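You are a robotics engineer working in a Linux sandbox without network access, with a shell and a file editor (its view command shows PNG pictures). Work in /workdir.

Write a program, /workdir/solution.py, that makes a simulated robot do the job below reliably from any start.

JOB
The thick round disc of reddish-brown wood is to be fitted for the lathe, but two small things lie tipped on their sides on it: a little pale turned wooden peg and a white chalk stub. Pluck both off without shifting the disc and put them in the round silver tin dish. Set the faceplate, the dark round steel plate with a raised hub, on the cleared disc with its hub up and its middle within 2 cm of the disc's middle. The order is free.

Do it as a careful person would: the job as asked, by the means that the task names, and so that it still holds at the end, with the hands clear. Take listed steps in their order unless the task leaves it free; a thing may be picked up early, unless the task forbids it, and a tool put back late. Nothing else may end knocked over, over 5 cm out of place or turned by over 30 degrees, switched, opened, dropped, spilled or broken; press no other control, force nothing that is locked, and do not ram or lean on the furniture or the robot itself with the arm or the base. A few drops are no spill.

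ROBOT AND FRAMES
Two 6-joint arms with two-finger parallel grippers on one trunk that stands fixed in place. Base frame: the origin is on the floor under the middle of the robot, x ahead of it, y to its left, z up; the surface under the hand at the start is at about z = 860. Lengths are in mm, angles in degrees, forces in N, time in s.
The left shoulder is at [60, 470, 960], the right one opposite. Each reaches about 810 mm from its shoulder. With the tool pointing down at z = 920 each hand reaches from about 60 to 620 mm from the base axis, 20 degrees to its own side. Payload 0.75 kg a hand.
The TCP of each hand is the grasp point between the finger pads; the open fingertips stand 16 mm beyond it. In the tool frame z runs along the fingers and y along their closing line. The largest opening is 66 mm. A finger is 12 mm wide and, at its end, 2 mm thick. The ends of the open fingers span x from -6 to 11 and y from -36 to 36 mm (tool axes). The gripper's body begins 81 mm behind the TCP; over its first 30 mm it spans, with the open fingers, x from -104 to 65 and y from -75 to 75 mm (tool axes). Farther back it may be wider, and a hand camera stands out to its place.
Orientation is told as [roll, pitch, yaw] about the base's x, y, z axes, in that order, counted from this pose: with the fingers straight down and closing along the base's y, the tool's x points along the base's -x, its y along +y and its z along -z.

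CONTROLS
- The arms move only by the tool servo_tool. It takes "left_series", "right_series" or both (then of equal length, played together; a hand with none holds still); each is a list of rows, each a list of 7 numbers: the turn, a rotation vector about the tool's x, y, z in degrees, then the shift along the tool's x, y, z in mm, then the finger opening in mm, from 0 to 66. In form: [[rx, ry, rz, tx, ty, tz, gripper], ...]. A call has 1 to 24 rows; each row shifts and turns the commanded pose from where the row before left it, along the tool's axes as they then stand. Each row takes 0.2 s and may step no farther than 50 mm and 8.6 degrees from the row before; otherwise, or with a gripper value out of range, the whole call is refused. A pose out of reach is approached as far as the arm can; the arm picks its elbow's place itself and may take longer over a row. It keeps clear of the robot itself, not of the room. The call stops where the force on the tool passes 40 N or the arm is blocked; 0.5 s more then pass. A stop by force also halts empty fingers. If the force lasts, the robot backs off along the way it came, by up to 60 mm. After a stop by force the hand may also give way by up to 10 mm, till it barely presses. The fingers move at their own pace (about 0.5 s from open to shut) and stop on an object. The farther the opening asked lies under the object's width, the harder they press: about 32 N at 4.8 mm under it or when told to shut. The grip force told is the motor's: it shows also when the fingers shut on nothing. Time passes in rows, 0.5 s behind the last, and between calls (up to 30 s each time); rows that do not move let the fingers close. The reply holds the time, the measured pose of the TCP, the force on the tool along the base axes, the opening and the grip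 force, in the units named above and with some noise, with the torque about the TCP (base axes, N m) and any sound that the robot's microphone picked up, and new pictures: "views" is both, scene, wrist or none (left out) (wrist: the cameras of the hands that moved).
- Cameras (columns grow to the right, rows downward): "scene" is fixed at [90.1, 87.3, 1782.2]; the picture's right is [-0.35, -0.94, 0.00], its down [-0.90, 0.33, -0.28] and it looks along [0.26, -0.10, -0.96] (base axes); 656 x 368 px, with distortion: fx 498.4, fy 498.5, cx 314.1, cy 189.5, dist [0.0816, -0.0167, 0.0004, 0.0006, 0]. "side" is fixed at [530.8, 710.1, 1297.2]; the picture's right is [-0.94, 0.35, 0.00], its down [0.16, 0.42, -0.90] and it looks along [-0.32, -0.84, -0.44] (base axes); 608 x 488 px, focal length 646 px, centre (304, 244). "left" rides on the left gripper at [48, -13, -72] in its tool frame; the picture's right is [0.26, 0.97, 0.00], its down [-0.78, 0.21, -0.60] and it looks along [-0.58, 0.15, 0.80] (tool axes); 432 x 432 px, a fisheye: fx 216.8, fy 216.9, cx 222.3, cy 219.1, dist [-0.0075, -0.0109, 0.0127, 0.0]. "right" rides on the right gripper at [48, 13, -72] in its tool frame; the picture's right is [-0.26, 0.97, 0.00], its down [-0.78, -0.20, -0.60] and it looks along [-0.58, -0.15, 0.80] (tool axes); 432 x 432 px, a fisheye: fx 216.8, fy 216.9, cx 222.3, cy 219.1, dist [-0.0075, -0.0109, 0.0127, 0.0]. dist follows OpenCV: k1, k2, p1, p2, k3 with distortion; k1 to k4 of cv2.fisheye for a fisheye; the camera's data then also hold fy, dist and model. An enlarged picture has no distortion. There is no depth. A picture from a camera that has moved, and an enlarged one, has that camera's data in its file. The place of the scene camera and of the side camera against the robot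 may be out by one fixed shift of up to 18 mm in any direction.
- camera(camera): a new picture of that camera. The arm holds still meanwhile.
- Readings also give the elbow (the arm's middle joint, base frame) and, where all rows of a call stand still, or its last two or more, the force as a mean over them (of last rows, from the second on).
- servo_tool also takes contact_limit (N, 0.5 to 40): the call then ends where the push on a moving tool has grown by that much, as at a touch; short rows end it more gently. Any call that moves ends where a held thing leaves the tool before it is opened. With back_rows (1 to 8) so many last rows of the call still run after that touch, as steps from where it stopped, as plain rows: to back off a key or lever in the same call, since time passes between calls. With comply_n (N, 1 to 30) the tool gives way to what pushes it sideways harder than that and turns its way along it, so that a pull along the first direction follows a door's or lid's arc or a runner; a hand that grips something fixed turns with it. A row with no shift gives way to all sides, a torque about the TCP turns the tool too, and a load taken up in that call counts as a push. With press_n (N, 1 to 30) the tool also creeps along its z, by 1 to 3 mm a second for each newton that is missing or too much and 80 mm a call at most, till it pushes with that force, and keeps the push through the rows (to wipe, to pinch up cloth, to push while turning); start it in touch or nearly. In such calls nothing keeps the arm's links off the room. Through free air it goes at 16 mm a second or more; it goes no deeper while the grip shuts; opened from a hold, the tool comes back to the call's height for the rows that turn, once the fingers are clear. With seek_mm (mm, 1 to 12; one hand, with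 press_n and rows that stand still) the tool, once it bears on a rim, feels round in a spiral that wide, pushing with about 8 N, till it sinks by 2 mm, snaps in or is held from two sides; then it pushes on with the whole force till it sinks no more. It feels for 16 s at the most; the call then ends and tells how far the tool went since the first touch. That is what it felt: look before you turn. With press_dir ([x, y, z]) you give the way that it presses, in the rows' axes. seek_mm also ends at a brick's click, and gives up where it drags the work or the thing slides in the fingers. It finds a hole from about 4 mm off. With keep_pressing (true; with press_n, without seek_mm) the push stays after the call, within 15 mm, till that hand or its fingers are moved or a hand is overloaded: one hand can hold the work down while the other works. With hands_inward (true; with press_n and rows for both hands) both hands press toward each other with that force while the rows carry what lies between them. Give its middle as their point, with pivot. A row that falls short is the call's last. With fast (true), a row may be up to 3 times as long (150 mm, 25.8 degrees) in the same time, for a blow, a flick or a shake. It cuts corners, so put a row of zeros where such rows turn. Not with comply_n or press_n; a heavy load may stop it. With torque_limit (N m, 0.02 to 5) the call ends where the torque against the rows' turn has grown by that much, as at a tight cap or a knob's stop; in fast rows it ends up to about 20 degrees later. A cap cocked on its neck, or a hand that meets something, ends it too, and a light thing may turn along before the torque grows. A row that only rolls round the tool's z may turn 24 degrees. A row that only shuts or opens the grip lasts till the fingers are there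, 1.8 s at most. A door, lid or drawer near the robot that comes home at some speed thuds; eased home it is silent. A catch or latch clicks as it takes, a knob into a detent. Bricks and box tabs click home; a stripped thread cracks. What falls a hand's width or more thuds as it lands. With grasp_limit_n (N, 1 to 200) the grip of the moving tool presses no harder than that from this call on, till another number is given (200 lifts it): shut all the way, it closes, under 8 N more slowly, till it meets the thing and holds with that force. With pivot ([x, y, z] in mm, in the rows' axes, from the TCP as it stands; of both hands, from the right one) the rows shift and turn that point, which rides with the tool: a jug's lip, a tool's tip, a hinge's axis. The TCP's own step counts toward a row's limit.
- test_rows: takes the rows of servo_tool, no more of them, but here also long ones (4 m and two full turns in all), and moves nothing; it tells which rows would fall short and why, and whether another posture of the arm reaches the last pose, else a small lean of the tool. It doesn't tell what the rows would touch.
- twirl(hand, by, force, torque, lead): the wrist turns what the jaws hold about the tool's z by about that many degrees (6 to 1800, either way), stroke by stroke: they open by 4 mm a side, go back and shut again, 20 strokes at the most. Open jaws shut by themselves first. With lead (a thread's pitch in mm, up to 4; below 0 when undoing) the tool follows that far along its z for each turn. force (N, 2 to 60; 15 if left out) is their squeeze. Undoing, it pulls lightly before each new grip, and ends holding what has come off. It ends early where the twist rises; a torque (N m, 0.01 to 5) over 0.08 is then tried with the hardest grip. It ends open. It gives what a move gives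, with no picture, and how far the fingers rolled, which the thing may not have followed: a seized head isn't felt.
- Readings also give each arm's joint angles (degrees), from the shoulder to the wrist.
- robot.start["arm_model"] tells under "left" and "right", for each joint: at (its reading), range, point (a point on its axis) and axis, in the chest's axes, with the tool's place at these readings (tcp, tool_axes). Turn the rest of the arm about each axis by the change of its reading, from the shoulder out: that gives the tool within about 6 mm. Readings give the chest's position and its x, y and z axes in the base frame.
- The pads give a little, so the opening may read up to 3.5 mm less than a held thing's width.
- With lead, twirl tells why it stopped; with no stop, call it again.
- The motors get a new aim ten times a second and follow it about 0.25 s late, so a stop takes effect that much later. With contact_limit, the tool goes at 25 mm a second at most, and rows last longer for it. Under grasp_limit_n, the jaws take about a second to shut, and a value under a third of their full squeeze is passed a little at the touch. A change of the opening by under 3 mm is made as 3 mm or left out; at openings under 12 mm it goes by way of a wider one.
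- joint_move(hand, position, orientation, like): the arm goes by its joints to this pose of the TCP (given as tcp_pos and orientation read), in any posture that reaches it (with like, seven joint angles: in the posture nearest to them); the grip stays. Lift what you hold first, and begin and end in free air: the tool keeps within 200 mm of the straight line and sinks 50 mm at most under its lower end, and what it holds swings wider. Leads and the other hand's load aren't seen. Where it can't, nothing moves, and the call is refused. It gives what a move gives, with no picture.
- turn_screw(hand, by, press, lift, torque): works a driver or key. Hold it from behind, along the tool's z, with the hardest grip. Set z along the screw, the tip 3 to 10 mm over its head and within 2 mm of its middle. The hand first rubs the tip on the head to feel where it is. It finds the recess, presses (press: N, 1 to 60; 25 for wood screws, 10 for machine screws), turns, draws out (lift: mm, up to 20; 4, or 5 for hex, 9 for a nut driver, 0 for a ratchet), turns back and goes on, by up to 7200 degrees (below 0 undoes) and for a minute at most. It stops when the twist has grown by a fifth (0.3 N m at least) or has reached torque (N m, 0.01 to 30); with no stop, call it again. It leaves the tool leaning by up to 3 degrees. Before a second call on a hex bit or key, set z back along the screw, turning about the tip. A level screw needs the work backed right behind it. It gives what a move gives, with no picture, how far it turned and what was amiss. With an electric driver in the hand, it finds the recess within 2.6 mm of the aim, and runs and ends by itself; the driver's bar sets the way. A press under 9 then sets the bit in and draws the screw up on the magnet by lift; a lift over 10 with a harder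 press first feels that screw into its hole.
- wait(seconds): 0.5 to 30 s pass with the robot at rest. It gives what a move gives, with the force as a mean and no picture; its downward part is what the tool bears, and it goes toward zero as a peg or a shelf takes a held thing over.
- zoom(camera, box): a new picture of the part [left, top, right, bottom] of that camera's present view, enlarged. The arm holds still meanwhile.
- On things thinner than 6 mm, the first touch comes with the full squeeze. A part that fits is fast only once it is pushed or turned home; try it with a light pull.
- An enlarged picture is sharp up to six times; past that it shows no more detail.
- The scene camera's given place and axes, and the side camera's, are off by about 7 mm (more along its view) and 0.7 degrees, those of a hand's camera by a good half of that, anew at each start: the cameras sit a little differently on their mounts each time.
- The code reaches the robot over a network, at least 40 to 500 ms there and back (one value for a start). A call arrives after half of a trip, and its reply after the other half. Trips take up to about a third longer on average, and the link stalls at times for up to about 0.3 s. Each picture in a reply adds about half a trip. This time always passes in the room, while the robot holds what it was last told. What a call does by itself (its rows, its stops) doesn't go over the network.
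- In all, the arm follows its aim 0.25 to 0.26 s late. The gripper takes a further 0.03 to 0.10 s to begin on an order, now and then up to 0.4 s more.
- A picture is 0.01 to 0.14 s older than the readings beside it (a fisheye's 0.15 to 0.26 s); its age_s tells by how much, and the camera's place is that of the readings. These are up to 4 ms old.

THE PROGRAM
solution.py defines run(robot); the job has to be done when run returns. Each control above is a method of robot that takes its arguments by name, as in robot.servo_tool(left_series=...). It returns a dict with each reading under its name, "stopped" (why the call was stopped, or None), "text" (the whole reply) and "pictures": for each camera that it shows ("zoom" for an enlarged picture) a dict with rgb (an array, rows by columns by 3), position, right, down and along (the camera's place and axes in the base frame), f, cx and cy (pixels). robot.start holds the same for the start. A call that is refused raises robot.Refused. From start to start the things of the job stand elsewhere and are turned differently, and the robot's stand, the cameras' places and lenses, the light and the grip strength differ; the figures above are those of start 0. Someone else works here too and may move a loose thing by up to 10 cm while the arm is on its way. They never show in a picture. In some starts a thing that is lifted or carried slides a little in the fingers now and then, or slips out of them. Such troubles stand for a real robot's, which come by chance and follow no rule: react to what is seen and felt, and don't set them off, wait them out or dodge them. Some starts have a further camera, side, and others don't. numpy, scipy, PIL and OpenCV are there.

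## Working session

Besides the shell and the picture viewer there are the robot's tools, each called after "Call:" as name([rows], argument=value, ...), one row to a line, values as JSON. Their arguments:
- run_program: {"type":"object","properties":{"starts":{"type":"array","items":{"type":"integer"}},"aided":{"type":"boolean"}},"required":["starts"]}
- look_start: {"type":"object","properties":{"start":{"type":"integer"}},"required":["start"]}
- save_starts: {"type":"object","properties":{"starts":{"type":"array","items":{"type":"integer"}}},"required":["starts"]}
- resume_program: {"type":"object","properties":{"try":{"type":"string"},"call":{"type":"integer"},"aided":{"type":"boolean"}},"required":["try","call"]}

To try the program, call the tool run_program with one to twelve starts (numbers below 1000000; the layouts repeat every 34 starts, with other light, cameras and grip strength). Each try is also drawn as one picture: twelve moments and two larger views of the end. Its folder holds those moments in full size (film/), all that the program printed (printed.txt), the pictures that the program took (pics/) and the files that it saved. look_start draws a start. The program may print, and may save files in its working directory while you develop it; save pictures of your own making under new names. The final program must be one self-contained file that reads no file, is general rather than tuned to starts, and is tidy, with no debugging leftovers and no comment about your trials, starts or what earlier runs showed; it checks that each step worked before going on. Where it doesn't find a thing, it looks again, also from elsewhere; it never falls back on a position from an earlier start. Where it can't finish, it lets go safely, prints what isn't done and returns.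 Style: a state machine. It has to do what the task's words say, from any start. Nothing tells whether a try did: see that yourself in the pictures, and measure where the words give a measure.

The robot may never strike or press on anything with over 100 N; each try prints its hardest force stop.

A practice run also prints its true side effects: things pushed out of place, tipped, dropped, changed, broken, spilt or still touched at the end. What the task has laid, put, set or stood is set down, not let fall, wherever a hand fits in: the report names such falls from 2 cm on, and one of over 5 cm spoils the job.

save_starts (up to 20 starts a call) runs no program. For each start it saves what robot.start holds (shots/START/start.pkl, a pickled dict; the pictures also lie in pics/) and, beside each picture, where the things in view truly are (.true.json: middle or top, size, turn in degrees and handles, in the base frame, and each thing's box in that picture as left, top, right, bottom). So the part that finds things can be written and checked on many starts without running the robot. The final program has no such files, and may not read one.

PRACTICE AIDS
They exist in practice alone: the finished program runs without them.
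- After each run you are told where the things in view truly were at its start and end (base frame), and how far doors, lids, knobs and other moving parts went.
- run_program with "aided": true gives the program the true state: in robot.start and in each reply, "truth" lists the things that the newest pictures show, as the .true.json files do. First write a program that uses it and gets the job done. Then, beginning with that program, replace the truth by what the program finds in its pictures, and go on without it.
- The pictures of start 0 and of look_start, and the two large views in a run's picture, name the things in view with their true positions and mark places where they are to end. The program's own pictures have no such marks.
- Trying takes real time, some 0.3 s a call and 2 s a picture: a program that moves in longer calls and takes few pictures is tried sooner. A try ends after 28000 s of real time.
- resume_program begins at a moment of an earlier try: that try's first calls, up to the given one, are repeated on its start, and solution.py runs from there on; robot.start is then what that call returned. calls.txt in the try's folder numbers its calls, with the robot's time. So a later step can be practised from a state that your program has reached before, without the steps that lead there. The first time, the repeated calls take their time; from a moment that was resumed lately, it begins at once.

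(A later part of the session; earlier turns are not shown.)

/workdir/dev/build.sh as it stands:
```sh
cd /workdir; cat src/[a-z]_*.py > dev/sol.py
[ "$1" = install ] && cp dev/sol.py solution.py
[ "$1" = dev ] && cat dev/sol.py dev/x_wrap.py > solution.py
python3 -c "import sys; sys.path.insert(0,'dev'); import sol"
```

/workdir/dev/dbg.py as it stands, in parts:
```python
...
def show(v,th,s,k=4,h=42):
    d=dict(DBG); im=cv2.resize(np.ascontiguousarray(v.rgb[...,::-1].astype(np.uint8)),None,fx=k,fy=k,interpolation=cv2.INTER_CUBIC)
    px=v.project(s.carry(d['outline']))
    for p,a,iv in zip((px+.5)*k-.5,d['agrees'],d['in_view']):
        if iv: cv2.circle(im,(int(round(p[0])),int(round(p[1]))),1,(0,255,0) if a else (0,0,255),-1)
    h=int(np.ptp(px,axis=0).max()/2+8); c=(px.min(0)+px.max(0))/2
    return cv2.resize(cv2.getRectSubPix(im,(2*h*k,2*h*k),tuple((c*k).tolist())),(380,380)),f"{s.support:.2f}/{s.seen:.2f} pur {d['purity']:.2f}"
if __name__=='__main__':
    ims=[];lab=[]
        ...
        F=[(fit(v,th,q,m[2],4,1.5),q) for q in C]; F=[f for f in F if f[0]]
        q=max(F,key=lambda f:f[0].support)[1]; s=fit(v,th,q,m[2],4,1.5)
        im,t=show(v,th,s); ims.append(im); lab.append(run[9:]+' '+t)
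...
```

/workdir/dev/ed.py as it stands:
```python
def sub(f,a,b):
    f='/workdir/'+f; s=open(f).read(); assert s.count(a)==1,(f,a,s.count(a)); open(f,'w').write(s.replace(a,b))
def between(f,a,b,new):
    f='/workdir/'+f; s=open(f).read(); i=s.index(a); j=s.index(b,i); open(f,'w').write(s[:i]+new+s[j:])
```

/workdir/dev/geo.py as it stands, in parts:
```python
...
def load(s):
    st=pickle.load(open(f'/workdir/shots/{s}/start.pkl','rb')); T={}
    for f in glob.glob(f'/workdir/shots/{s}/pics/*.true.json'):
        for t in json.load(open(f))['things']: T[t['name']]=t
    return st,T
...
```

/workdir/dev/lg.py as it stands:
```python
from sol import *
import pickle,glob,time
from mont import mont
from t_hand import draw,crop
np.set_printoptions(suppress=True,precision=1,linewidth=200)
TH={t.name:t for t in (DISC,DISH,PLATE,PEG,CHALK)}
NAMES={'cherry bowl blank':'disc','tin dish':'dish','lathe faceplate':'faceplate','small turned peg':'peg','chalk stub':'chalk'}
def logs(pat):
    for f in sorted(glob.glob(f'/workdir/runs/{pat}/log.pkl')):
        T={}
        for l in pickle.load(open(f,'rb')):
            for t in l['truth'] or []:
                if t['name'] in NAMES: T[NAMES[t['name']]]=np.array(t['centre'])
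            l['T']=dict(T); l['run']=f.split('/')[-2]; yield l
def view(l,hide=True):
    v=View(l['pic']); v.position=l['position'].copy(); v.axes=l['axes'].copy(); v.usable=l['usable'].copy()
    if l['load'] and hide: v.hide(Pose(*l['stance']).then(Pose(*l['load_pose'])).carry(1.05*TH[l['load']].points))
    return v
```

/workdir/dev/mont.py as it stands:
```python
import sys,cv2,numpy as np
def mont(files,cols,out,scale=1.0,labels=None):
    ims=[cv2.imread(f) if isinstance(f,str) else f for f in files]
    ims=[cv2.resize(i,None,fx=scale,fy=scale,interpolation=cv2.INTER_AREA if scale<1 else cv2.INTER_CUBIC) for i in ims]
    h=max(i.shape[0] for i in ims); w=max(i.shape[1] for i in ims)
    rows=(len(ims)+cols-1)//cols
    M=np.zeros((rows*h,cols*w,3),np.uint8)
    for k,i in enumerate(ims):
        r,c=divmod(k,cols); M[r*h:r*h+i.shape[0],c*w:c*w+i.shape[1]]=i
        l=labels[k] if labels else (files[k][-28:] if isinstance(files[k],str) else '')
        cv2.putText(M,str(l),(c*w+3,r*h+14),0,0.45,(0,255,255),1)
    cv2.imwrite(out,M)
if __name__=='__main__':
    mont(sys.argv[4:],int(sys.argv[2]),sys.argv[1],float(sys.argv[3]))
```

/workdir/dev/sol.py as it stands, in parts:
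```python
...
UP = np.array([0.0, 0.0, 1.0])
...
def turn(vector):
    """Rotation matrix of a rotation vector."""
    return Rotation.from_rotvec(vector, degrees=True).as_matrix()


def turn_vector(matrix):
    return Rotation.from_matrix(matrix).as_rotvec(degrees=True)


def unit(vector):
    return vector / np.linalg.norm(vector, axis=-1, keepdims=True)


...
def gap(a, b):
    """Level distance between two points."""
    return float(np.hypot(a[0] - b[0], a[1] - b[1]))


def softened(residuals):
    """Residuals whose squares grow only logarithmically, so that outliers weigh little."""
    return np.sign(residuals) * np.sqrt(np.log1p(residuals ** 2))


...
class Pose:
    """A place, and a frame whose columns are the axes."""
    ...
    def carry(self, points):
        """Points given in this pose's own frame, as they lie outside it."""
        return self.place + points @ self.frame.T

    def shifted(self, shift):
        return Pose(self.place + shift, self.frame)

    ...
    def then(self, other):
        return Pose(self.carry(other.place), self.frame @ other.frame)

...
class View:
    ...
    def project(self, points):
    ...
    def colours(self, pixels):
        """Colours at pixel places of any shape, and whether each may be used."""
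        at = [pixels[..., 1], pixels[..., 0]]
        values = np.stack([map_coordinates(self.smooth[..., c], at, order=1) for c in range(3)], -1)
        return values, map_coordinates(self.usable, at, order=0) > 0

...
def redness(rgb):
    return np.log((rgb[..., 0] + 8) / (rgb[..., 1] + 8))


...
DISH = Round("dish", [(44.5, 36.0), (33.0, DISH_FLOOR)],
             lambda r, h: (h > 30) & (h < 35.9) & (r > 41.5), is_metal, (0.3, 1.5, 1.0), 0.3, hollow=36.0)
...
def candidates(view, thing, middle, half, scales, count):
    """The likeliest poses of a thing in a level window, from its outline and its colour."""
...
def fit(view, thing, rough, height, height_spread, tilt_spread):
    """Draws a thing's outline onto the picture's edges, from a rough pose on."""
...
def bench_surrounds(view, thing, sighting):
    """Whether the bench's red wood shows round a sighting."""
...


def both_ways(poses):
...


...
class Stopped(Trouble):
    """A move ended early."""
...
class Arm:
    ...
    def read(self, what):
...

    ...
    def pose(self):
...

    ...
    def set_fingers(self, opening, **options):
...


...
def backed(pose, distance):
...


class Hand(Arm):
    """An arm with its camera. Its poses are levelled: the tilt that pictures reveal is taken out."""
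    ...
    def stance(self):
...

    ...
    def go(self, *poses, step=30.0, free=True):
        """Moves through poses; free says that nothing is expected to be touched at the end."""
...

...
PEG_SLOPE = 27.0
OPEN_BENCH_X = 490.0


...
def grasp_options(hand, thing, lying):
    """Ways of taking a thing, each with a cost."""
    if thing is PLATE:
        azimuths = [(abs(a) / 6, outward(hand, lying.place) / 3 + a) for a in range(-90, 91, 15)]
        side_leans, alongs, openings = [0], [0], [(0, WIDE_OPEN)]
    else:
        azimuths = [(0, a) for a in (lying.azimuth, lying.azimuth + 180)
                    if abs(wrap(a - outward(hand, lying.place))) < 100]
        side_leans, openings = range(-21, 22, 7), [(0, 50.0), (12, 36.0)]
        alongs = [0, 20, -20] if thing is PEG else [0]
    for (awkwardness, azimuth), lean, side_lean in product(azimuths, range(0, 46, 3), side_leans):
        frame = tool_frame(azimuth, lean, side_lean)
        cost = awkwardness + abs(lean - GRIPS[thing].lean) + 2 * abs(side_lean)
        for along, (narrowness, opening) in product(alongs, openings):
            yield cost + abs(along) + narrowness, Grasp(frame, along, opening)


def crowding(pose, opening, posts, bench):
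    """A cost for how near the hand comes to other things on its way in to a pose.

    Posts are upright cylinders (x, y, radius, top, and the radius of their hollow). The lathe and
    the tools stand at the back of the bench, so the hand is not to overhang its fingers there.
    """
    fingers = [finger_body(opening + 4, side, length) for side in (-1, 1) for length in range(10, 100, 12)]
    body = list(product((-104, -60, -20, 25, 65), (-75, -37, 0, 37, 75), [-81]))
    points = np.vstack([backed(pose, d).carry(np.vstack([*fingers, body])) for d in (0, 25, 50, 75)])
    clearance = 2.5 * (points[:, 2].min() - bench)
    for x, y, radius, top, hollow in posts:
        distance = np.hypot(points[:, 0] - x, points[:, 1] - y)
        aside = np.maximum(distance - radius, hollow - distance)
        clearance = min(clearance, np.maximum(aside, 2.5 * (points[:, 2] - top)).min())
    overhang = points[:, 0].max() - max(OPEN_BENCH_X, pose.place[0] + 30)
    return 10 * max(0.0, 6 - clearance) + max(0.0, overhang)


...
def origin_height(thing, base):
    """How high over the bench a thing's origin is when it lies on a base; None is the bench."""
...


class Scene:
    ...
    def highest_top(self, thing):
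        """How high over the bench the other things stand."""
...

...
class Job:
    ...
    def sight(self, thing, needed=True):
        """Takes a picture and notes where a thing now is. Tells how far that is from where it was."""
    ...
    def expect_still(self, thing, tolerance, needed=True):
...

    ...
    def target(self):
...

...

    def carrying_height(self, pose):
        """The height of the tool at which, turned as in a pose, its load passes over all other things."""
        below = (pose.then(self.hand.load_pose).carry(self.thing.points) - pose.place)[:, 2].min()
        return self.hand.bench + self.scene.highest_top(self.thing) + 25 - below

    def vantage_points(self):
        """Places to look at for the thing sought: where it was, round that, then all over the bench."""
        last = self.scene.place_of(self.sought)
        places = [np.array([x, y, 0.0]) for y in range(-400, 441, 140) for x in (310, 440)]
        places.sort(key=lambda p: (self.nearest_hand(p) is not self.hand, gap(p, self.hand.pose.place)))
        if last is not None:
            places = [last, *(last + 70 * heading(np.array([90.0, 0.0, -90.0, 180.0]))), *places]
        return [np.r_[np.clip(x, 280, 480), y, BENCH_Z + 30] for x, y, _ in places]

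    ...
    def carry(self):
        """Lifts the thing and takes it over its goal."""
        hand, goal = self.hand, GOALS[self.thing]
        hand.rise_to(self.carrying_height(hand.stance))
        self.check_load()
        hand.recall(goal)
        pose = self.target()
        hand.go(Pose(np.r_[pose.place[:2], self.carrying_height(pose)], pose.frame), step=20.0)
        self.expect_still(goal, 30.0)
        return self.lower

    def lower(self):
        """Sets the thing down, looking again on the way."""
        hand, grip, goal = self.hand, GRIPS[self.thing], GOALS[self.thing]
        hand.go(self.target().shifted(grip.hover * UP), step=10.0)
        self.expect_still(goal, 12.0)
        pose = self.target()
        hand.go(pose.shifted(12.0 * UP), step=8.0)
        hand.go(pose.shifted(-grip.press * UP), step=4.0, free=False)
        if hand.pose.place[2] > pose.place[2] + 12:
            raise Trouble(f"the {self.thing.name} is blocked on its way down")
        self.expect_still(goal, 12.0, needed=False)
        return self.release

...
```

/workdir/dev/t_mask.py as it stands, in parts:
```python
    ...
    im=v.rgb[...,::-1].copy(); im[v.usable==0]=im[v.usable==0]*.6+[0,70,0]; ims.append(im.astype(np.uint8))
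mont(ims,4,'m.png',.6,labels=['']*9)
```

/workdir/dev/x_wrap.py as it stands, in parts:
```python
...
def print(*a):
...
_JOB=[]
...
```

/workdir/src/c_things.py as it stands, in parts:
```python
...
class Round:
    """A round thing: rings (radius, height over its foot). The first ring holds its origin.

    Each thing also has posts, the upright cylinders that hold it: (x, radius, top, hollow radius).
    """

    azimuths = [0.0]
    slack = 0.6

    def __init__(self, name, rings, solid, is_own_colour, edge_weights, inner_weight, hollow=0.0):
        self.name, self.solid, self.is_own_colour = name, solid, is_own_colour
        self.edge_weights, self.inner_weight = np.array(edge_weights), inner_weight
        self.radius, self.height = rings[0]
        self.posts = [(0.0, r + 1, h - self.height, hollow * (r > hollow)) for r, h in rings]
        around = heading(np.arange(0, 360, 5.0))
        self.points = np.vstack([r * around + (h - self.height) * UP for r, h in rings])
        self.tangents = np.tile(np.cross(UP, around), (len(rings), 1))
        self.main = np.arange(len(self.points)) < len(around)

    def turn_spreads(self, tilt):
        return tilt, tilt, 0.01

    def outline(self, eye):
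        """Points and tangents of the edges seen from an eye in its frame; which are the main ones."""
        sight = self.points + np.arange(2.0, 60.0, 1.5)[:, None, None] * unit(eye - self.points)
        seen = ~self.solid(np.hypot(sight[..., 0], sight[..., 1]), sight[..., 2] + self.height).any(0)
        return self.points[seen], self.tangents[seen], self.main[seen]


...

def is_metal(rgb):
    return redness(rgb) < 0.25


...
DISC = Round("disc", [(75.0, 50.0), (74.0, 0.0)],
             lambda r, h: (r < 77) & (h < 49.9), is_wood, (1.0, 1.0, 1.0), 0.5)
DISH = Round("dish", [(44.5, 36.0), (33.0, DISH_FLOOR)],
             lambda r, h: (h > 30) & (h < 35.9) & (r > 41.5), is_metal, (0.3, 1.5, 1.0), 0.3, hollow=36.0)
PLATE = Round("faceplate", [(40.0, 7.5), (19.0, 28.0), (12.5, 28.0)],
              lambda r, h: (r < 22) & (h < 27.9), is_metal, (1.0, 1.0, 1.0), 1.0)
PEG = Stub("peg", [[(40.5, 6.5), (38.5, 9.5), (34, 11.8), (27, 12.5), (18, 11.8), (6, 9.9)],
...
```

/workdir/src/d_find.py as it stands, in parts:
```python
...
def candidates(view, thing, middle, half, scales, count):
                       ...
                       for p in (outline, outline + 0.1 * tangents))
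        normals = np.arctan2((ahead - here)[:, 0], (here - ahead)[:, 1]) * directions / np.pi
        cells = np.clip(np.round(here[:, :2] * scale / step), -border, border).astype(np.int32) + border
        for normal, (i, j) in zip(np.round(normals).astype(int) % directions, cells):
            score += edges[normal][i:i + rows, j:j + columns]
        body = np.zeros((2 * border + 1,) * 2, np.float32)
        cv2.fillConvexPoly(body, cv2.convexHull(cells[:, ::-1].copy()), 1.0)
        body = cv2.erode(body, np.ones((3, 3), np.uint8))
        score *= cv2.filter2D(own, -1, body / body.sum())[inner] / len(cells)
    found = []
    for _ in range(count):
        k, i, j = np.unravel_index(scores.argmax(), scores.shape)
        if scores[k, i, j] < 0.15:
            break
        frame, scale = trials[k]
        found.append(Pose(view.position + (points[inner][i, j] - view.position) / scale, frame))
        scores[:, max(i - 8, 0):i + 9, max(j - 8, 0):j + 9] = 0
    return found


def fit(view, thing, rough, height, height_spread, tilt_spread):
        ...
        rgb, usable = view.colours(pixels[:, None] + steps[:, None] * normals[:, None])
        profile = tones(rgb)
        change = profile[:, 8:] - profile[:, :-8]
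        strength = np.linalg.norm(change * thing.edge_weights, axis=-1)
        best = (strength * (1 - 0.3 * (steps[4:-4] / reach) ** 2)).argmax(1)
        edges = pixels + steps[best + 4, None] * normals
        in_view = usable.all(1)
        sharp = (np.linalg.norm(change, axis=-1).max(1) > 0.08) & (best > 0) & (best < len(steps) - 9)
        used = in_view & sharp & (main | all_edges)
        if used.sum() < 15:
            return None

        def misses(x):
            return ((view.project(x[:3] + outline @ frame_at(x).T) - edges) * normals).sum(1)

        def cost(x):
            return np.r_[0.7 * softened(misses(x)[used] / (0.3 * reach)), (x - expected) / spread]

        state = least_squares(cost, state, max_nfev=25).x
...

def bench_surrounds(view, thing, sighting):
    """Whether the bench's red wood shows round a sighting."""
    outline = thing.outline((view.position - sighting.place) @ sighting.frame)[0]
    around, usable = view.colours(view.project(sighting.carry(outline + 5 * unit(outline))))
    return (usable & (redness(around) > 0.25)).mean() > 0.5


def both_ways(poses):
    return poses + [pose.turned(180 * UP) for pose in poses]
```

View /workdir/dev/m.png

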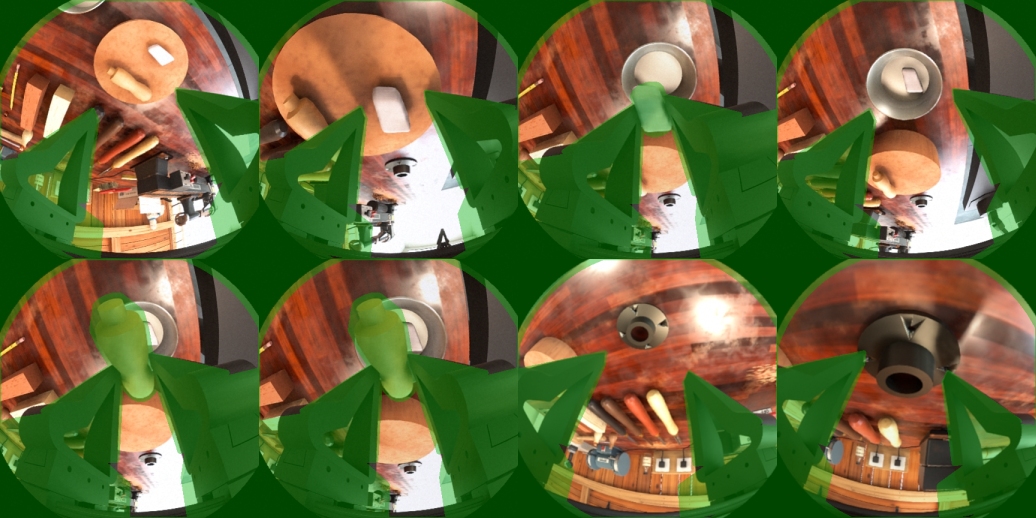

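```bash
cd /workdir/dev && sed -n '/carry chalk/,/release chalk/p' ../runs/013_start20/trace.txt | cut -c1-160; python3 - <<'EOF'
from lg import *
for r in sorted(glob.glob('../runs/01[23]_*')):
    l=next(logs(r.split('/')[-1])); print(r[8:],{n:(l['known'][n][0]-l['T'][n])[:2].round().tolist() if n in l['known'] else None for n in ('disc','dish','faceplate')})
EOF
ls ../runs/013_start20/pics | head -12
```

```text
[18] carry chalk right t=29 w=18.8
  21 MISS dish
!! In state carry: the dish is not seen where it was expected
[21] recover chalk right t=34 w=18.8
[22] search chalk right t=36 w=18.8
  25 see dish 0.74/0.64 [ 417.3 -169.8  896.2] d [-5.7 -0.8] bench 860.2 w 18.8 lv [0.1 2.9]
[25] carry chalk right t=40 w=18.8
  27 see dish 0.96/0.72 [ 419.3 -168.2  895.9] d [-3.7  0.8] bench 859.9 w 18.8 lv [-0.4  3.1]
[27] lower chalk right t=43 w=18.8
  29 see dish 0.91/0.57 [ 421.5 -168.3  894.7] d [-1.5  0.7] bench 858.7 w 18.8 lv [-0.7  2.9]
  miss [ 1.2 -0.4 -0.1] F [3.  2.2 6.1] az 40 lean 0
  32 see dish 0.92/0.57 [ 422.9 -168.2  893.7] d [-0.1  0.8] bench 857.7 w 18.8 lv [-0.3  2.4]
[32] release chalk right t=50 w=18.8
012_start1 {'disc': [-5.0, -5.0], 'dish': [-4.0, -3.0], 'faceplate': [-7.0, -6.0]}
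012_start3 {'disc': [9.0, -6.0], 'dish': [9.0, -7.0], 'faceplate': [10.0, -4.0]}
012_start4 {'disc': [24.0, 9.0], 'dish': [25.0, 11.0], 'faceplate': [24.0, 8.0]}
012_start8 {'disc': [-1.0, 17.0], 'dish': [-3.0, 11.0], 'faceplate': [3.0, 25.0]}
013_start13 {'disc': [2.0, 2.0], 'dish': [-0.0, 6.0], 'faceplate': [3.0, 1.0]}
013_start14 {'disc': [-12.0, 12.0], 'dish': [-12.0, 13.0], 'faceplate': [-12.0, 12.0]}
013_start15 {'disc': [5.0, 5.0], 'dish': [5.0, 3.0], 'faceplate': [6.0, 7.0]}
013_start16 {'disc': [-8.0, -1.0], 'dish': [-5.0, -1.0], 'faceplate': [-10.0, -0.0]}
013_start17 {'disc': [14.0, 16.0], 'dish': [14.0, 17.0], 'faceplate': [13.0, 15.0]}
013_start18 {'disc': [-18.0, -16.0], 'dish': [-14.0, -17.0], 'faceplate': [-21.0, -16.0]}
013_start19 {'disc': [19.0, -4.0], 'dish': [21.0, -6.0], 'faceplate': [17.0, -2.0]}
013_start20 {'disc': [6.0, -4.0], 'dish': [5.0, -6.0], 'faceplate': [8.0, -3.0]}
013_start21 {'disc': [4.0, 15.0], 'dish': [3.0, 9.0], 'faceplate': [4.0, 19.0]}
013_start22 {'disc': [-15.0, -12.0], 'dish': [-15.0, -14.0], 'faceplate': [-15.0, -12.0]}
013_start23 {'disc': [-20.0, 5.0], 'dish': [-22.0, 6.0], 'faceplate': [-19.0, 4.0]}
013_start24 {'disc': [-7.0, 9.0], 'dish': [-5.0, 11.0], 'faceplate': [-8.0, 8.0]}
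000_left.json
000_left.png
000_right.json
000_right.png
000_scene.json
000_scene.png
000_side.json
000_side.png
006_scene.json
006_scene.png
007_zoom.json
007_zoom.png
```

```bash
cd /workdir/dev && python3 - <<'EOF'
import re
s=open('dbg.py').read()
s=s.replace("        q=max(F,","        if not F: print('none',run,call); ims.append(np.where(v.usable[...,None]>0,v.rgb,v.rgb*.6+[0,70,0])[26:406,26:406,::-1].astype(np.uint8)); lab.append(run); continue\n        q=max(F,")
open('dbg.py','w').write(s)
EOF
python3 dbg.py
```

```text
none 013_start22 75
```

View /workdir/dev/m.png

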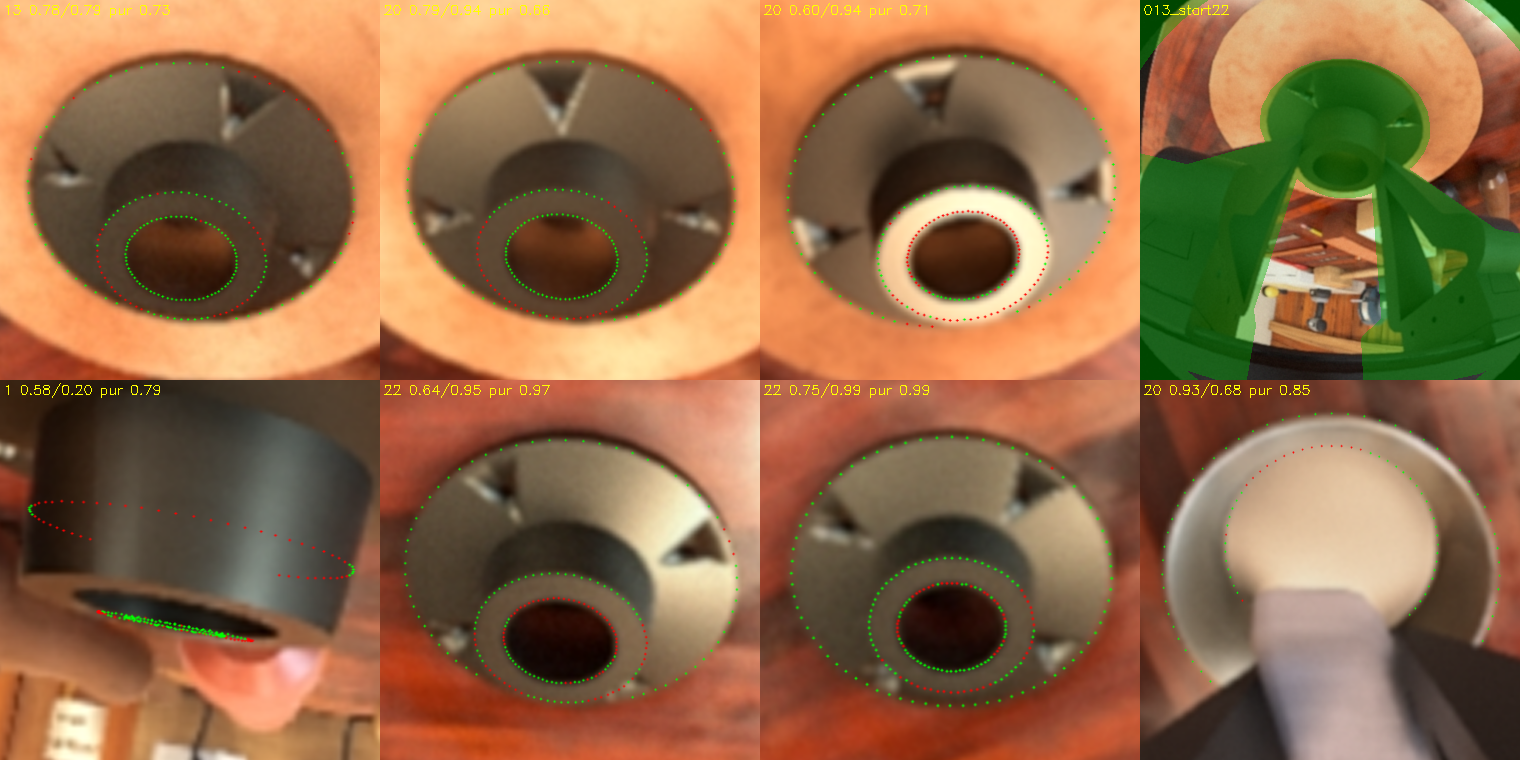

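```bash
cd /workdir/dev && cat > mkset.py <<'EOF'
# cache of rough poses: true ones and false ones
from lg import *
import sys
S=[]
for i,l in enumerate(logs('01[23]_*')):
    v=view(l); P=Pose(*l['stance']); c=P.place+P.frame[:,2]*(P.place[2]-870)/-P.frame[2,2]
    if l['call']==0: continue
    for n,th in TH.items():
        if l['load']==n or n not in l['T']: continue
        base=TH.get(l['lies_on'][n]); T=l['T'][n]
        if n==l['load']: continue
        cases=[]
        if gap(T,c)<(60 if l['state']!='search' else 110) and (isinstance(th,Round)) and not (n=='dish' and l['state'] in ('find','reach')):
            m=np.r_[l['known'][n][0][:2],l['bench']+origin_height(th,base)]
            cases.append((True,m,[Pose(m)]+candidates(v,th,m,120,np.arange(.85,1.16,.03),3)))
        if not l['load'] and l['state'] in ('find','confirm','search') and i%2==0:
            m=np.r_[c[:2],l['bench']+th.height]
            C=candidates(v,th,m,140,np.arange(.85,1.16,.03) if isinstance(th,Round) else [1.],4)
            if isinstance(th,Stub): C=both_ways(C)
            cases.append((False,m,C))
        for t,m,C in cases: S.append(dict(run=l['run'],call=l['call'],n=n,true=t,m=m,C=[(q.place,q.frame) for q in C],state=l['state'],base=l['lies_on'][n]))
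pickle.dump(S,open('set.pkl','wb')); print(len(S))
EOF
time python3 mkset.py
cat > evset.py <<'EOF'
from lg import *
import sys,sol,inspect
from multiprocessing import Pool
S=pickle.load(open('set.pkl','rb')); L={(l['run'],l['call']):l for l in logs('01[23]_*')}
def one(e):
    l=L[e['run'],e['call']]; v=view(l); th=TH[e['n']]; m=e['m']; T=l['T']
    sp=(8,2.5) if isinstance(th,Round) else (2,1)
    F=[f for f in (sol.fit(v,th,Pose(*q),m[2],*sp) for q in e['C']) if f]
    def near(f,n,r): return np.linalg.norm(v.project(f.place)-v.project(T[n]))<r
    if e['true']:
        F=[f for f in F if gap(f.place,T[e['n']])<16 and f.seen>.2]
        f=max(F,key=lambda f:f.support,default=None)
        return (f.support,f.seen,f.place[2]-m[2]) if f else (0,0,0)
    F=[f for f in F if not near(f,e['n'],60 if isinstance(th,Round) else 35) and f.seen>=(.35 if isinstance(th,Round) else .6)]
    if th is DISH: F=[f for f in F if not near(f,'faceplate',50)]
    if isinstance(th,Stub): F=[f for f in F if bench_surrounds(v,th,f)]
    f=max(F,key=lambda f:f.support,default=None)
    return (f.support,f.seen,0) if f else (0,0,0)
def ev(names=None,show=False):
    E=[e for e in S if not names or e['n'] in names]
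    with Pool(2) as p: R=p.map(one,E,8)
    for n in TH:
        for t in (True,False):
            r=sorted([(x[0],e['run'][9:]+':'+str(e['call'])) for x,e in zip(R,E) if e['n']==n and e['true']==t],reverse=not t)
            if r: print(f"{n:9s} {'true ' if t else 'false'} n={len(r):3d} med {np.median([x[0] for x in r]):.2f}",' '.join(f'{x[0]:.2f}'+(f'({x[1]})' if show else '') for x in r[:8]))
def variant(*subs):
    src=inspect.getsource(fit)
    for a,b in subs: assert a in src,a; src=src.replace(a,b)
    exec(src,sol.__dict__)
if __name__=='__main__': ev(show=True)
EOF
time python3 evset.py
```

```text
696
disc      true  n=191 med 0.94 0.76(15:40) 0.76(21:40) 0.78(20:46) 0.78(24:40) 0.79(21:17) 0.79(13:40) 0.79(4:40) 0.80(14:40)
disc      false n= 56 med 0.00 0.59(23:57) 0.52(4:33) 0.49(1:33) 0.49(15:33) 0.47(23:33) 0.46(4:73) 0.45(22:33) 0.44(21:56)
dish      true  n=130 med 0.92 0.44(20:21) 0.71(14:53) 0.71(16:53) 0.72(24:53) 0.72(21:53) 0.73(20:25) 0.75(14:46) 0.76(8:53)
dish      false n= 56 med 0.00 0.44(13:76) 0.41(3:33) 0.38(15:33) 0.37(13:53) 0.36(14:64) 0.35(4:10) 0.34(1:33) 0.32(14:33)
faceplate true  n= 95 med 0.86 0.00(1:58) 0.00(1:60) 0.00(1:63) 0.61(20:87) 0.64(22:59) 0.65(20:90) 0.66(20:70) 0.69(20:65)
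faceplate false n= 56 med 0.00 0.36(20:59) 0.29(17:30) 0.29(13:53) 0.29(18:53) 0.28(17:53) 0.28(1:56) 0.27(19:30) 0.27(16:30)
peg       false n= 56 med 0.00 0.73(1:56) 0.00(8:78) 0.00(8:53) 0.00(8:30) 0.00(4:95) 0.00(4:73) 0.00(4:57) 0.00(4:33)
chalk     false n= 56 med 0.00 0.73(15:10) 0.71(13:30) 0.65(20:59) 0.62(1:10) 0.61(22:33) 0.59(13:76) 0.57(16:77) 0.41(18:77)
real	0m44.765s
user	0m43.834s
sys	0m1.011s

real	0m56.231s
user	1m48.590s
sys	0m1.606s
```

```bash
cd /workdir/dev && sed -n '/find faceplate/,/release faceplate/p' ../runs/012_start1/trace.txt | cut -c1-160; cat > t_cases.py <<'EOF'
import evset,dbg
from evset import *
ims=[];lab=[]
for run,call,n,t in (('012_start1',60,'faceplate',True),('012_start1',63,'faceplate',True),('013_start20',21,'dish',True),('013_start14',53,'dish',True),('012_start1',56,'peg',False),('013_start15',10,'chalk',False),('013_start13',30,'chalk',False),('013_start20',59,'chalk',False)):
    e=[e for e in S if (e['run'],e['call'],e['n'],e['true'])==(run,call,n,t)][0]; l=L[run,call]; v=view(l); th=TH[n]; m=e['m']
    sp=(8,2.5) if isinstance(th,Round) else (2,1)
    F=[(dbg.fit(v,th,Pose(*q),m[2],*sp),Pose(*q)) for q in e['C']]; F=[f for f in F if f[0]]
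    if not t: F=[f for f in F if f[0].seen>=.6 and bench_surrounds(v,th,f[0]) and np.linalg.norm(v.project(f[0].place)-v.project(l['T'][n]))>35]
    else: print(run,call,l['T'][n],[(q.place,f.place,round(f.support,2)) for f,q in F]); F=[f for f in F if gap(f[0].place,l['T'][n])<30]
    q=max(F,key=lambda f:f[0].support)[1]; s=dbg.fit(v,th,q,m[2],*sp); im,tx=dbg.show(v,th,s); ims.append(im); lab.append(n+' '+tx)
mont(ims,4,'m.png',.9,labels=lab)
EOF
python3 t_cases.py
```

```text
[54] find faceplate left t=7 w=65.9
  56 see faceplate 0.81/0.97 [500.4 140.  868.4] d [2.4 4. ] bench 860.9 w 65.9 lv [ 0.7 -5. ]
[56] reach faceplate left t=95 w=65.9
  plan left az -12 lean 45 side 0 along 0 open 66.0
  58 see faceplate 0.75/0.85 [504.2 155.3 865. ] d [ 6.2 19.3] bench 857.5 w 65.9 lv [ 0.  -4.3]
  60 see faceplate 0.69/0.84 [508.3 155.5 863.6] d [10.3 19.5] bench 856.1 w 65.9 lv [ 0.3 -3.4]
  miss [-1.3 -1.3  0.4] F [-11.3   7.4   3.3] az -12 lean 45
  63 MISS faceplate
[63] grasp faceplate left t=105 w=65.9
  TRUE faceplate [498. 136. 874.] -> [499. 138. 874.] 103.0
[64] carry faceplate left t=106 w=37.4
  load 0.78/0.74 shift [ 0.3  0.3 -1.6] axis [-40.3  -0.5 -40.7] was [-40.6  -0.4 -40.4]
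  67 see disc 0.88/0.40 [427.8  12.2 910.9] d [ 7.8 12.2] bench 860.9 w 37.4 lv [ 1.2 -2.9]
[67] lower faceplate left t=112 w=37.4
  load 0.78/0.68 shift [ 0.1  0.  -0.1] axis [-40.4  -0.5 -40.7] was [-40.3  -0.5 -40.7]
  69 see disc 0.85/0.56 [429.   11.6 910.6] d [ 9.  11.6] bench 860.6 w 37.4 lv [ 0.8 -3.1]
  miss [-1.7 -0.7 -3.8] F [ 2.7 -1.   7.7] az -51 lean 45
  load 0.75/0.77 shift [-0.2 -0.2  0.1] axis [-40.8  -0.4 -40.3] was [-40.4  -0.5 -40.7]
  72 see disc 0.88/0.61 [429.2  11.1 910.5] d [ 9.2 11.1] bench 860.5 w 37.4 lv [ 0.7 -3.1]
[72] release faceplate left t=118 w=37.4
012_start1 60 [498. 136. 874.] [(array([504.2, 155.3, 865. ]), array([509. , 155.3, 864.1]), np.float64(0.68)), (array([509.9, 154.9, 863.3]), array([508.9, 155.3, 864.1]), np.float64(0.69)), (array([506.4, 152.9, 855.3]), array([511.3, 154.8, 855.7]), np.float64(0.26)), (array([641.2,  28.7, 859.6]), array([639.1,  29.9, 862.5]), np.float64(0.71))]
012_start1 63 [498. 136. 874.] [(array([508.3, 155.5, 863.6]), array([505.2, 154. , 864.9]), np.float64(0.53)), (array([640.9, 149.3, 857.7]), array([633.1, 146.2, 860.7]), np.float64(0.25)), (array([510.3, 155. , 861.4]), array([505.2, 154. , 864.9]), np.float64(0.53)), (array([619.8, 149.3, 857.7]), array([643.7, 148. , 855.2]), np.float64(0.33))]
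013_start20 21 [ 423. -169.  878.] [(array([ 427.7, -174.8,  891.6]), array([ 423.1, -172.9,  911.9]), np.float64(0.37)), (array([ 431.3, -166.6,  864.1]), array([ 429.5, -163.7,  873. ]), np.float64(0.44)), (array([ 410.1, -161.9,  864.1]), array([ 417.4, -165.4,  885.9]), np.float64(0.4)), (array([ 425.5, -163.6,  908.3]), array([ 422.5, -169.6,  910.7]), np.float64(0.24))]
013_start14 53 [ 311. -199.  878.] [(array([ 312.5, -199.7,  894.8]), array([ 314.2, -201.4,  896.4]), np.float64(0.71)), (array([ 314.5, -199.7,  894.8]), array([ 314.2, -201.4,  896.4]), np.float64(0.7)), (array([ 274.2, -230.7,  867.1]), array([ 274.7, -227.1,  871.6]), np.float64(0.2)), (array([ 292.5, -211.7,  894.8]), array([ 291.8, -212.2,  891.5]), np.float64(0.24))]
```

View /workdir/dev/m.png

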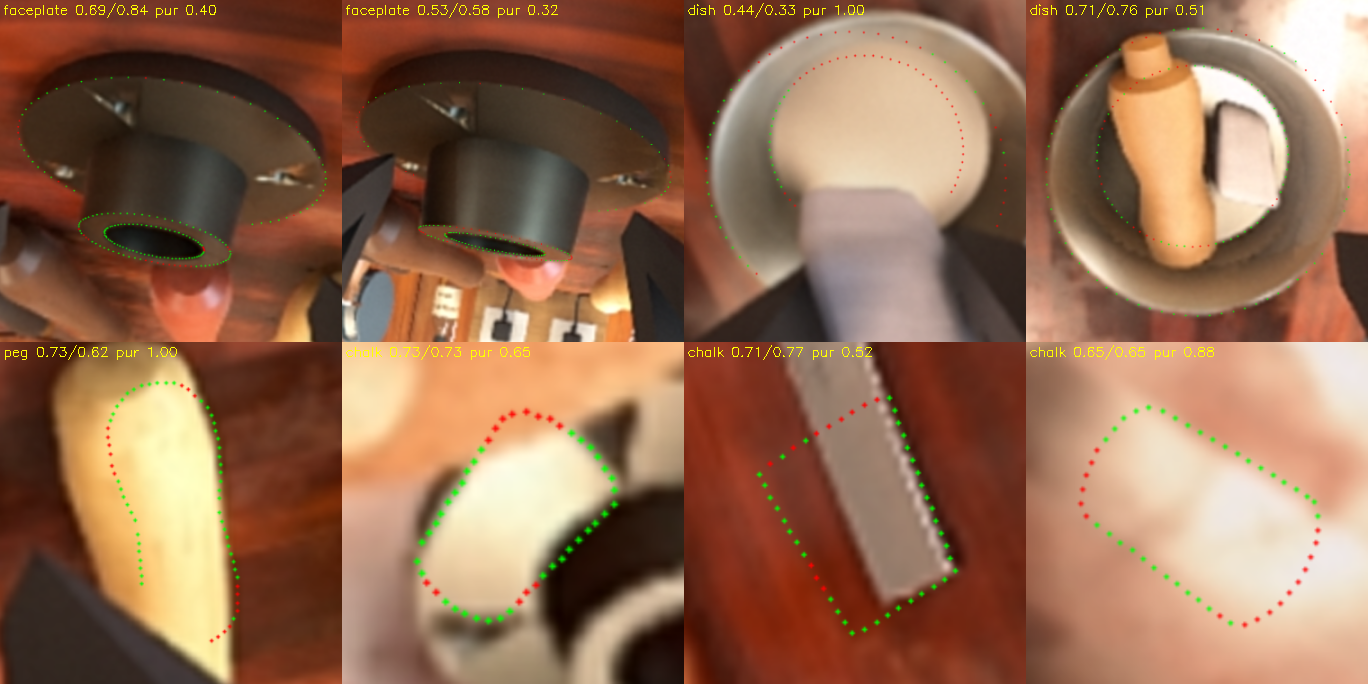

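```bash
cd /workdir && python3 - <<'EOF'
import sys; sys.path.insert(0,'dev')
from ed import *
f='src/d_find.py'
sub(f,'''        score *= cv2.filter2D(own, -1, body / body.sum())[inner] / len(cells)
''','''        score *= cv2.filter2D(own, -1, body / body.sum())[inner] / len(cells) * (1 - abs(scale - 1))
''')
sub(f,'''        scores[:, max(i - 8, 0):i + 9, max(j - 8, 0):j + 9] = 0
''','''        alike = [abs(other - scale) < 0.07 for _, other in trials]
        scores[alike, max(i - 8, 0):i + 9, max(j - 8, 0):j + 9] = 0
''')
between(f,'def bench_surrounds','def both_ways','''def stands_out(view, thing, sighting):
    """Whether a stub's own colour gives way to the bench's red nearly all round its outline."""
    eye = (view.position - sighting.place) @ sighting.frame
    outline, tangents, _ = thing.outline(eye)
    normals = unit(np.cross(tangents, eye))
    normals *= np.sign((normals * outline).sum(1))[:, None]
    inside = view.colours(view.project(sighting.carry(outline - 4 * normals)))[0]
    outside, usable = view.colours(view.project(sighting.carry(outline + 4 * normals)))
    return (usable & thing.is_own_colour(inside) & (redness(outside) > redness(inside) + 0.1)).mean() > 0.6


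''')
sub('src/h_scene.py','bench_surrounds','stands_out')
f='src/c_things.py'
sub(f,'''def is_metal(rgb):
    return redness(rgb) < 0.25
''','''def is_tin(rgb):
    return redness(rgb) < 0.27


def is_steel(rgb):
    return redness(rgb) < 0.36
''')
sub(f,'(r > 41.5), is_metal','(r > 41.5), is_tin')
sub(f,'(h < 27.9), is_metal','(h < 27.9), is_steel')
EOF
sh dev/build.sh; cd dev; sed -i 's/bench_surrounds/stands_out/' evset.py t_cases.py; sed -i "s/gap(f.place,T\[e\['n'\]\])<16/gap(f.place,T[e['n']])<25/" evset.py; python3 mkset.py; cat > t_var.py <<'EOF'
from evset import *
print('base'); ev(show=True)
R=['dish','faceplate','disc']
print('tight first'); variant(("(x - expected) / spread]","(x - expected) / (spread * (1 if all_edges else np.r_[1,1,.4,.4,.4,1]))]")); ev(R)
print('tol 1.1'); variant(("max(0.8, thing.slack","max(1.1, thing.slack")); ev()
EOF
python3 t_var.py
```

```text
696
base
disc      true  n=191 med 0.95 0.76(15:40) 0.78(20:46) 0.78(24:40) 0.79(21:17) 0.79(13:40) 0.80(14:40) 0.80(3:17) 0.81(3:40)
disc      false n= 56 med 0.00 0.59(23:57) 0.46(4:73) 0.44(20:36) 0.42(20:59) 0.41(15:80) 0.40(4:57) 0.00(8:78) 0.00(8:53)
dish      true  n=130 med 0.92 0.73(14:53) 0.74(20:25) 0.75(14:46) 0.76(8:53) 0.76(16:53) 0.77(24:44) 0.78(24:53) 0.78(23:53)
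dish      false n= 56 med 0.00 0.41(3:33) 0.37(13:53) 0.36(14:64) 0.35(4:10) 0.33(14:33) 0.00(8:78) 0.00(8:53) 0.00(8:30)
faceplate true  n= 95 med 0.89 0.61(20:87) 0.64(22:59) 0.67(20:90) 0.69(20:65) 0.71(24:59) 0.72(18:77) 0.72(22:77) 0.73(13:58)
faceplate false n= 56 med 0.00 0.38(20:59) 0.35(18:53) 0.33(19:54) 0.31(8:53) 0.30(16:53) 0.30(17:30) 0.29(19:30) 0.29(13:53)
peg       false n= 56 med 0.00 0.73(1:56) 0.00(8:78) 0.00(8:53) 0.00(8:30) 0.00(4:95) 0.00(4:73) 0.00(4:57) 0.00(4:33)
chalk     false n= 56 med 0.00 0.86(24:10) 0.71(15:10) 0.67(14:10) 0.65(20:59) 0.65(16:30) 0.62(1:10) 0.00(8:78) 0.00(8:53)
tight first
disc      true  n=191 med 0.95 0.78 0.78 0.79 0.79 0.80 0.80 0.81 0.81
disc      false n= 56 med 0.00 0.41 0.41 0.38 0.36 0.00 0.00 0.00 0.00
dish      true  n=130 med 0.92 0.74 0.74 0.75 0.77 0.77 0.78 0.78 0.78
dish      false n= 56 med 0.00 0.38 0.38 0.31 0.00 0.00 0.00 0.00 0.00
faceplate true  n= 95 med 0.89 0.58 0.64 0.66 0.69 0.71 0.72 0.73 0.73
faceplate false n= 56 med 0.00 0.38 0.37 0.32 0.31 0.30 0.30 0.28 0.27
tol 1.1
disc      true  n=191 med 0.95 0.76 0.78 0.78 0.79 0.79 0.80 0.80 0.81
disc      false n= 56 med 0.00 0.63 0.62 0.53 0.52 0.47 0.46 0.46 0.40
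dish      true  n=130 med 0.92 0.75 0.77 0.77 0.77 0.80 0.80 0.80 0.82
dish      false n= 56 med 0.00 0.45 0.45 0.43 0.43 0.41 0.40 0.40 0.37
faceplate true  n= 95 med 0.92 0.74 0.75 0.76 0.77 0.77 0.78 0.78 0.79
faceplate false n= 56 med 0.00 0.46 0.41 0.40 0.40 0.39 0.38 0.37 0.36
peg       false n= 56 med 0.00 0.84 0.00 0.00 0.00 0.00 0.00 0.00 0.00
chalk     false n= 56 med 0.00 0.86 0.77 0.74 0.72 0.72 0.70 0.65 0.65
```

```bash
cd /workdir && python3 - <<'EOF'
import sys; sys.path.insert(0,'dev')
from ed import *
f='src/d_find.py'
sub(f,'''            return np.r_[0.7 * softened(misses(x)[used] / (0.3 * reach)), (x - expected) / spread]
''','''            return np.r_[0.7 * softened(misses(x)[used] / (0.3 * reach)), (x - expected) / spread * caution]
''')
sub(f,'''        used = in_view & sharp & (main | all_edges)
''','''        used = in_view & sharp & (main | all_edges)
        caution = 1.0 if all_edges else np.array([1, 1, 2.5, 2.5, 2.5, 1])
''')
f='src/c_things.py'
sub(f,'''    azimuths = [0.0]
    slack = 0.6
''','''    azimuths = [0.0]
''')
sub(f,'rings, solid, is_own_colour, edge_weights, inner_weight, hollow=0.0):\n        self.name, self.solid, self.is_own_colour = name, solid, is_own_colour','rings, solid, slack, is_own_colour, edge_weights, inner_weight, hollow=0.0):\n        self.name, self.solid, self.slack, self.is_own_colour = name, solid, slack, is_own_colour')
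sub(f,'(h < 49.9), is_wood','(h < 49.9), 0.6, is_wood')
sub(f,'(r > 41.5), is_tin','(r > 41.5), 0.8, is_tin')
sub(f,'(h < 27.9), is_steel','(h < 27.9), 1.0, is_steel')
EOF
sh dev/build.sh; cd dev; python3 evset.py; python3 - <<'EOF'
import re
s=open('t_cases.py').read()
s=re.sub(r"for run,call,n,t in \(.*\):\n","for run,call,n,t in (('012_start1',56,'peg',False),('013_start24',10,'chalk',False),('013_start14',10,'chalk',False),('013_start16',30,'chalk',False)):\n",s)
s=s.replace("    q=max(F,","    if not F: continue\n    q=max(F,").replace("dbg.show(v,th,s)","dbg.show(v,th,s); print(s.place,l['T']['faceplate'])").replace("4,'m.png',.9","4,'m.png',.6")
open('t_cases.py','w').write(s)
EOF
python3 t_cases.py
```

```text
disc      true  n=191 med 0.95 0.78(20:46) 0.78(24:40) 0.79(21:17) 0.79(13:40) 0.80(14:40) 0.80(3:17) 0.81(17:40) 0.81(15:40)
disc      false n= 56 med 0.00 0.41(23:57) 0.41(20:59) 0.38(4:73) 0.36(4:57) 0.00(8:78) 0.00(8:53) 0.00(8:30) 0.00(4:95)
dish      true  n=130 med 0.94 0.75(20:25) 0.77(14:53) 0.79(24:53) 0.80(24:46) 0.80(24:44) 0.81(14:46) 0.81(15:30) 0.82(21:53)
dish      false n= 56 med 0.00 0.38(4:33) 0.38(22:33) 0.36(13:53) 0.31(14:33) 0.00(8:78) 0.00(8:53) 0.00(8:30) 0.00(4:95)
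faceplate true  n= 95 med 0.93 0.74(20:90) 0.75(22:57) 0.76(22:77) 0.77(18:77) 0.78(13:79) 0.79(24:77) 0.79(14:57) 0.80(20:87)
faceplate false n= 56 med 0.00 0.51(20:59) 0.44(18:53) 0.40(8:53) 0.38(17:53) 0.38(16:53) 0.38(13:53) 0.38(17:30) 0.37(19:30)
peg       false n= 56 med 0.00 0.73(1:56) 0.00(8:78) 0.00(8:53) 0.00(8:30) 0.00(4:95) 0.00(4:73) 0.00(4:57) 0.00(4:33)
chalk     false n= 56 med 0.00 0.84(24:10) 0.73(15:10) 0.72(14:10) 0.62(1:10) 0.61(20:59) 0.60(8:53) 0.00(8:78) 0.00(8:30)
[603.9 208.4 872. ] [498. 136. 874.]
[239.4  -6.5 870.3] [354. 194. 874.]
[226.9 193.1 871.4] [358. 351. 874.]
```

View /workdir/dev/m.png

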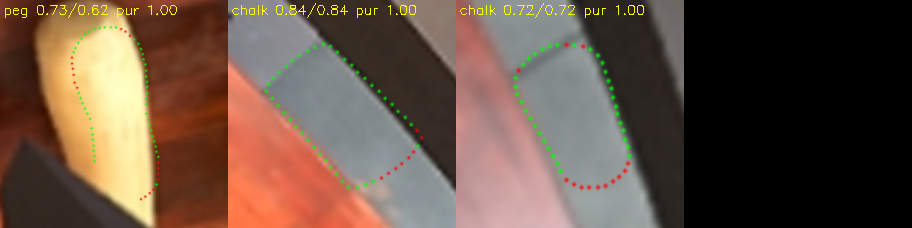

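```bash
cd /workdir && python3 - <<'EOF'
import sys; sys.path.insert(0,'dev')
from ed import *
sub('src/d_find.py','''    return (usable & thing.is_own_colour(inside) & (redness(outside) > redness(inside) + 0.1)).mean() > 0.6
''','''    redder = redness(outside) > np.maximum(redness(inside), 0.05) + 0.17
    return (usable & thing.is_own_colour(inside) & redder).mean() > 0.6
''')
f='src/i_job.py'
sub(f,'''        pose = self.target()
        hand.go(Pose(np.r_[pose.place[:2], self.carrying_height(pose)], pose.frame), step=20.0)
        self.expect_still(goal, 30.0)
''','''        hand.go(self.over(self.target()), step=20.0)
        self.sight(goal)
''')
sub(f,'''        hand.go(self.target().shifted(grip.hover * UP), step=10.0)
''','''        pose = self.target()
        hand.go(self.over(pose), pose.shifted(grip.hover * UP), step=10.0)
''')
between(f,'    def carrying_height','    def vantage_points','''    def over(self, pose):
        """The pose straight over another at which the load passes over all other things."""
        lowest = pose.then(self.hand.load_pose).carry(self.thing.points)[:, 2].min()
        return pose.shifted((self.hand.bench + self.scene.highest_top(self.thing) + 25 - lowest) * UP)

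''')
s=open(f).read().replace('self.carrying_height(hand.stance)','self.over(hand.stance).place[2]'); open(f,'w').write(s)
f='src/g_plan.py'
sub(f,'OPEN_BENCH_X = 490.0\n','LATHE_CORNER = (490.0, 280.0)\n')
sub(f,'range(0, 46, 3)','range(0, 43, 3)')
sub(f,'''The lathe and
    the tools stand at the back of the bench, so the hand is not to overhang its fingers there.''','''The lathe
    stands at the far left, so the hand is not to overhang its fingers there.''')
sub(f,'''    points = np.vstack([backed(pose, d).carry(np.vstack([*fingers, body])) for d in (0, 25, 50, 75)])
''','''    camera = list(product((45, 70), (-35, 0, 35), [-62]))
    points = np.vstack([backed(pose, d).carry(np.vstack([*fingers, body, camera])) for d in (0, 25, 50, 75)])
''')
sub(f,'''    overhang = points[:, 0].max() - max(OPEN_BENCH_X, pose.place[0] + 30)
''','''    farthest = points[points[:, 1] > LATHE_CORNER[1], 0].max(initial=0.0)
    overhang = farthest - max(LATHE_CORNER[0], pose.place[0] + 35)
''')
EOF
cat > dev/x_drop.py <<'EOF'

# ---- injected drops (development only)
_DROPS={}
_go2=Hand.go
def _go3(h,*p,**k):
    j=_JOB[0] if _JOB else None
    if j and h.load and j.state_name=='carry' and k.get('step')==20.0 and h.load.name not in _DROPS:
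        rng=np.random.default_rng(int(abs(j.robot.start['left_tcp_pos'][0])*1000+abs(j.robot.start['right_tcp_pos'][1])*77)+len(_DROPS)+SALT)
        f=_DROPS[h.load.name]=float(rng.choice(FRACTIONS[h.load.name]))
        if f>=0:
            a=h.stance; b=p[-1]; mid=Pose(a.place+f*(b.place-a.place),turn(f*turn_vector(b.frame@a.frame.T))@a.frame)
            _go2(h,mid,step=20.); print('INJECT drop',h.load.name,f,h.stance.then(h.load_pose).place)
            h.set_fingers(h.width+8); h.set_fingers(0.); h.anchored=False
            raise Stopped('injected drop')
    _go2(h,*p,**k)
Hand.go=_go3
SALT=0
FRACTIONS={'chalk':[0,.2,.35,.5,.65,.8,1],'peg':[0,.2,.35,.5,.65,.8,1],'faceplate':[.3,.45,.6,.7,.8,.9]}
EOF
sed -i 's#^python3#[ "$1" = drop ] \&\& cat dev/sol.py dev/x_wrap.py dev/x_drop.py > solution.py\npython3#' dev/build.sh; sh dev/build.sh drop
```

```text
(no output)
```

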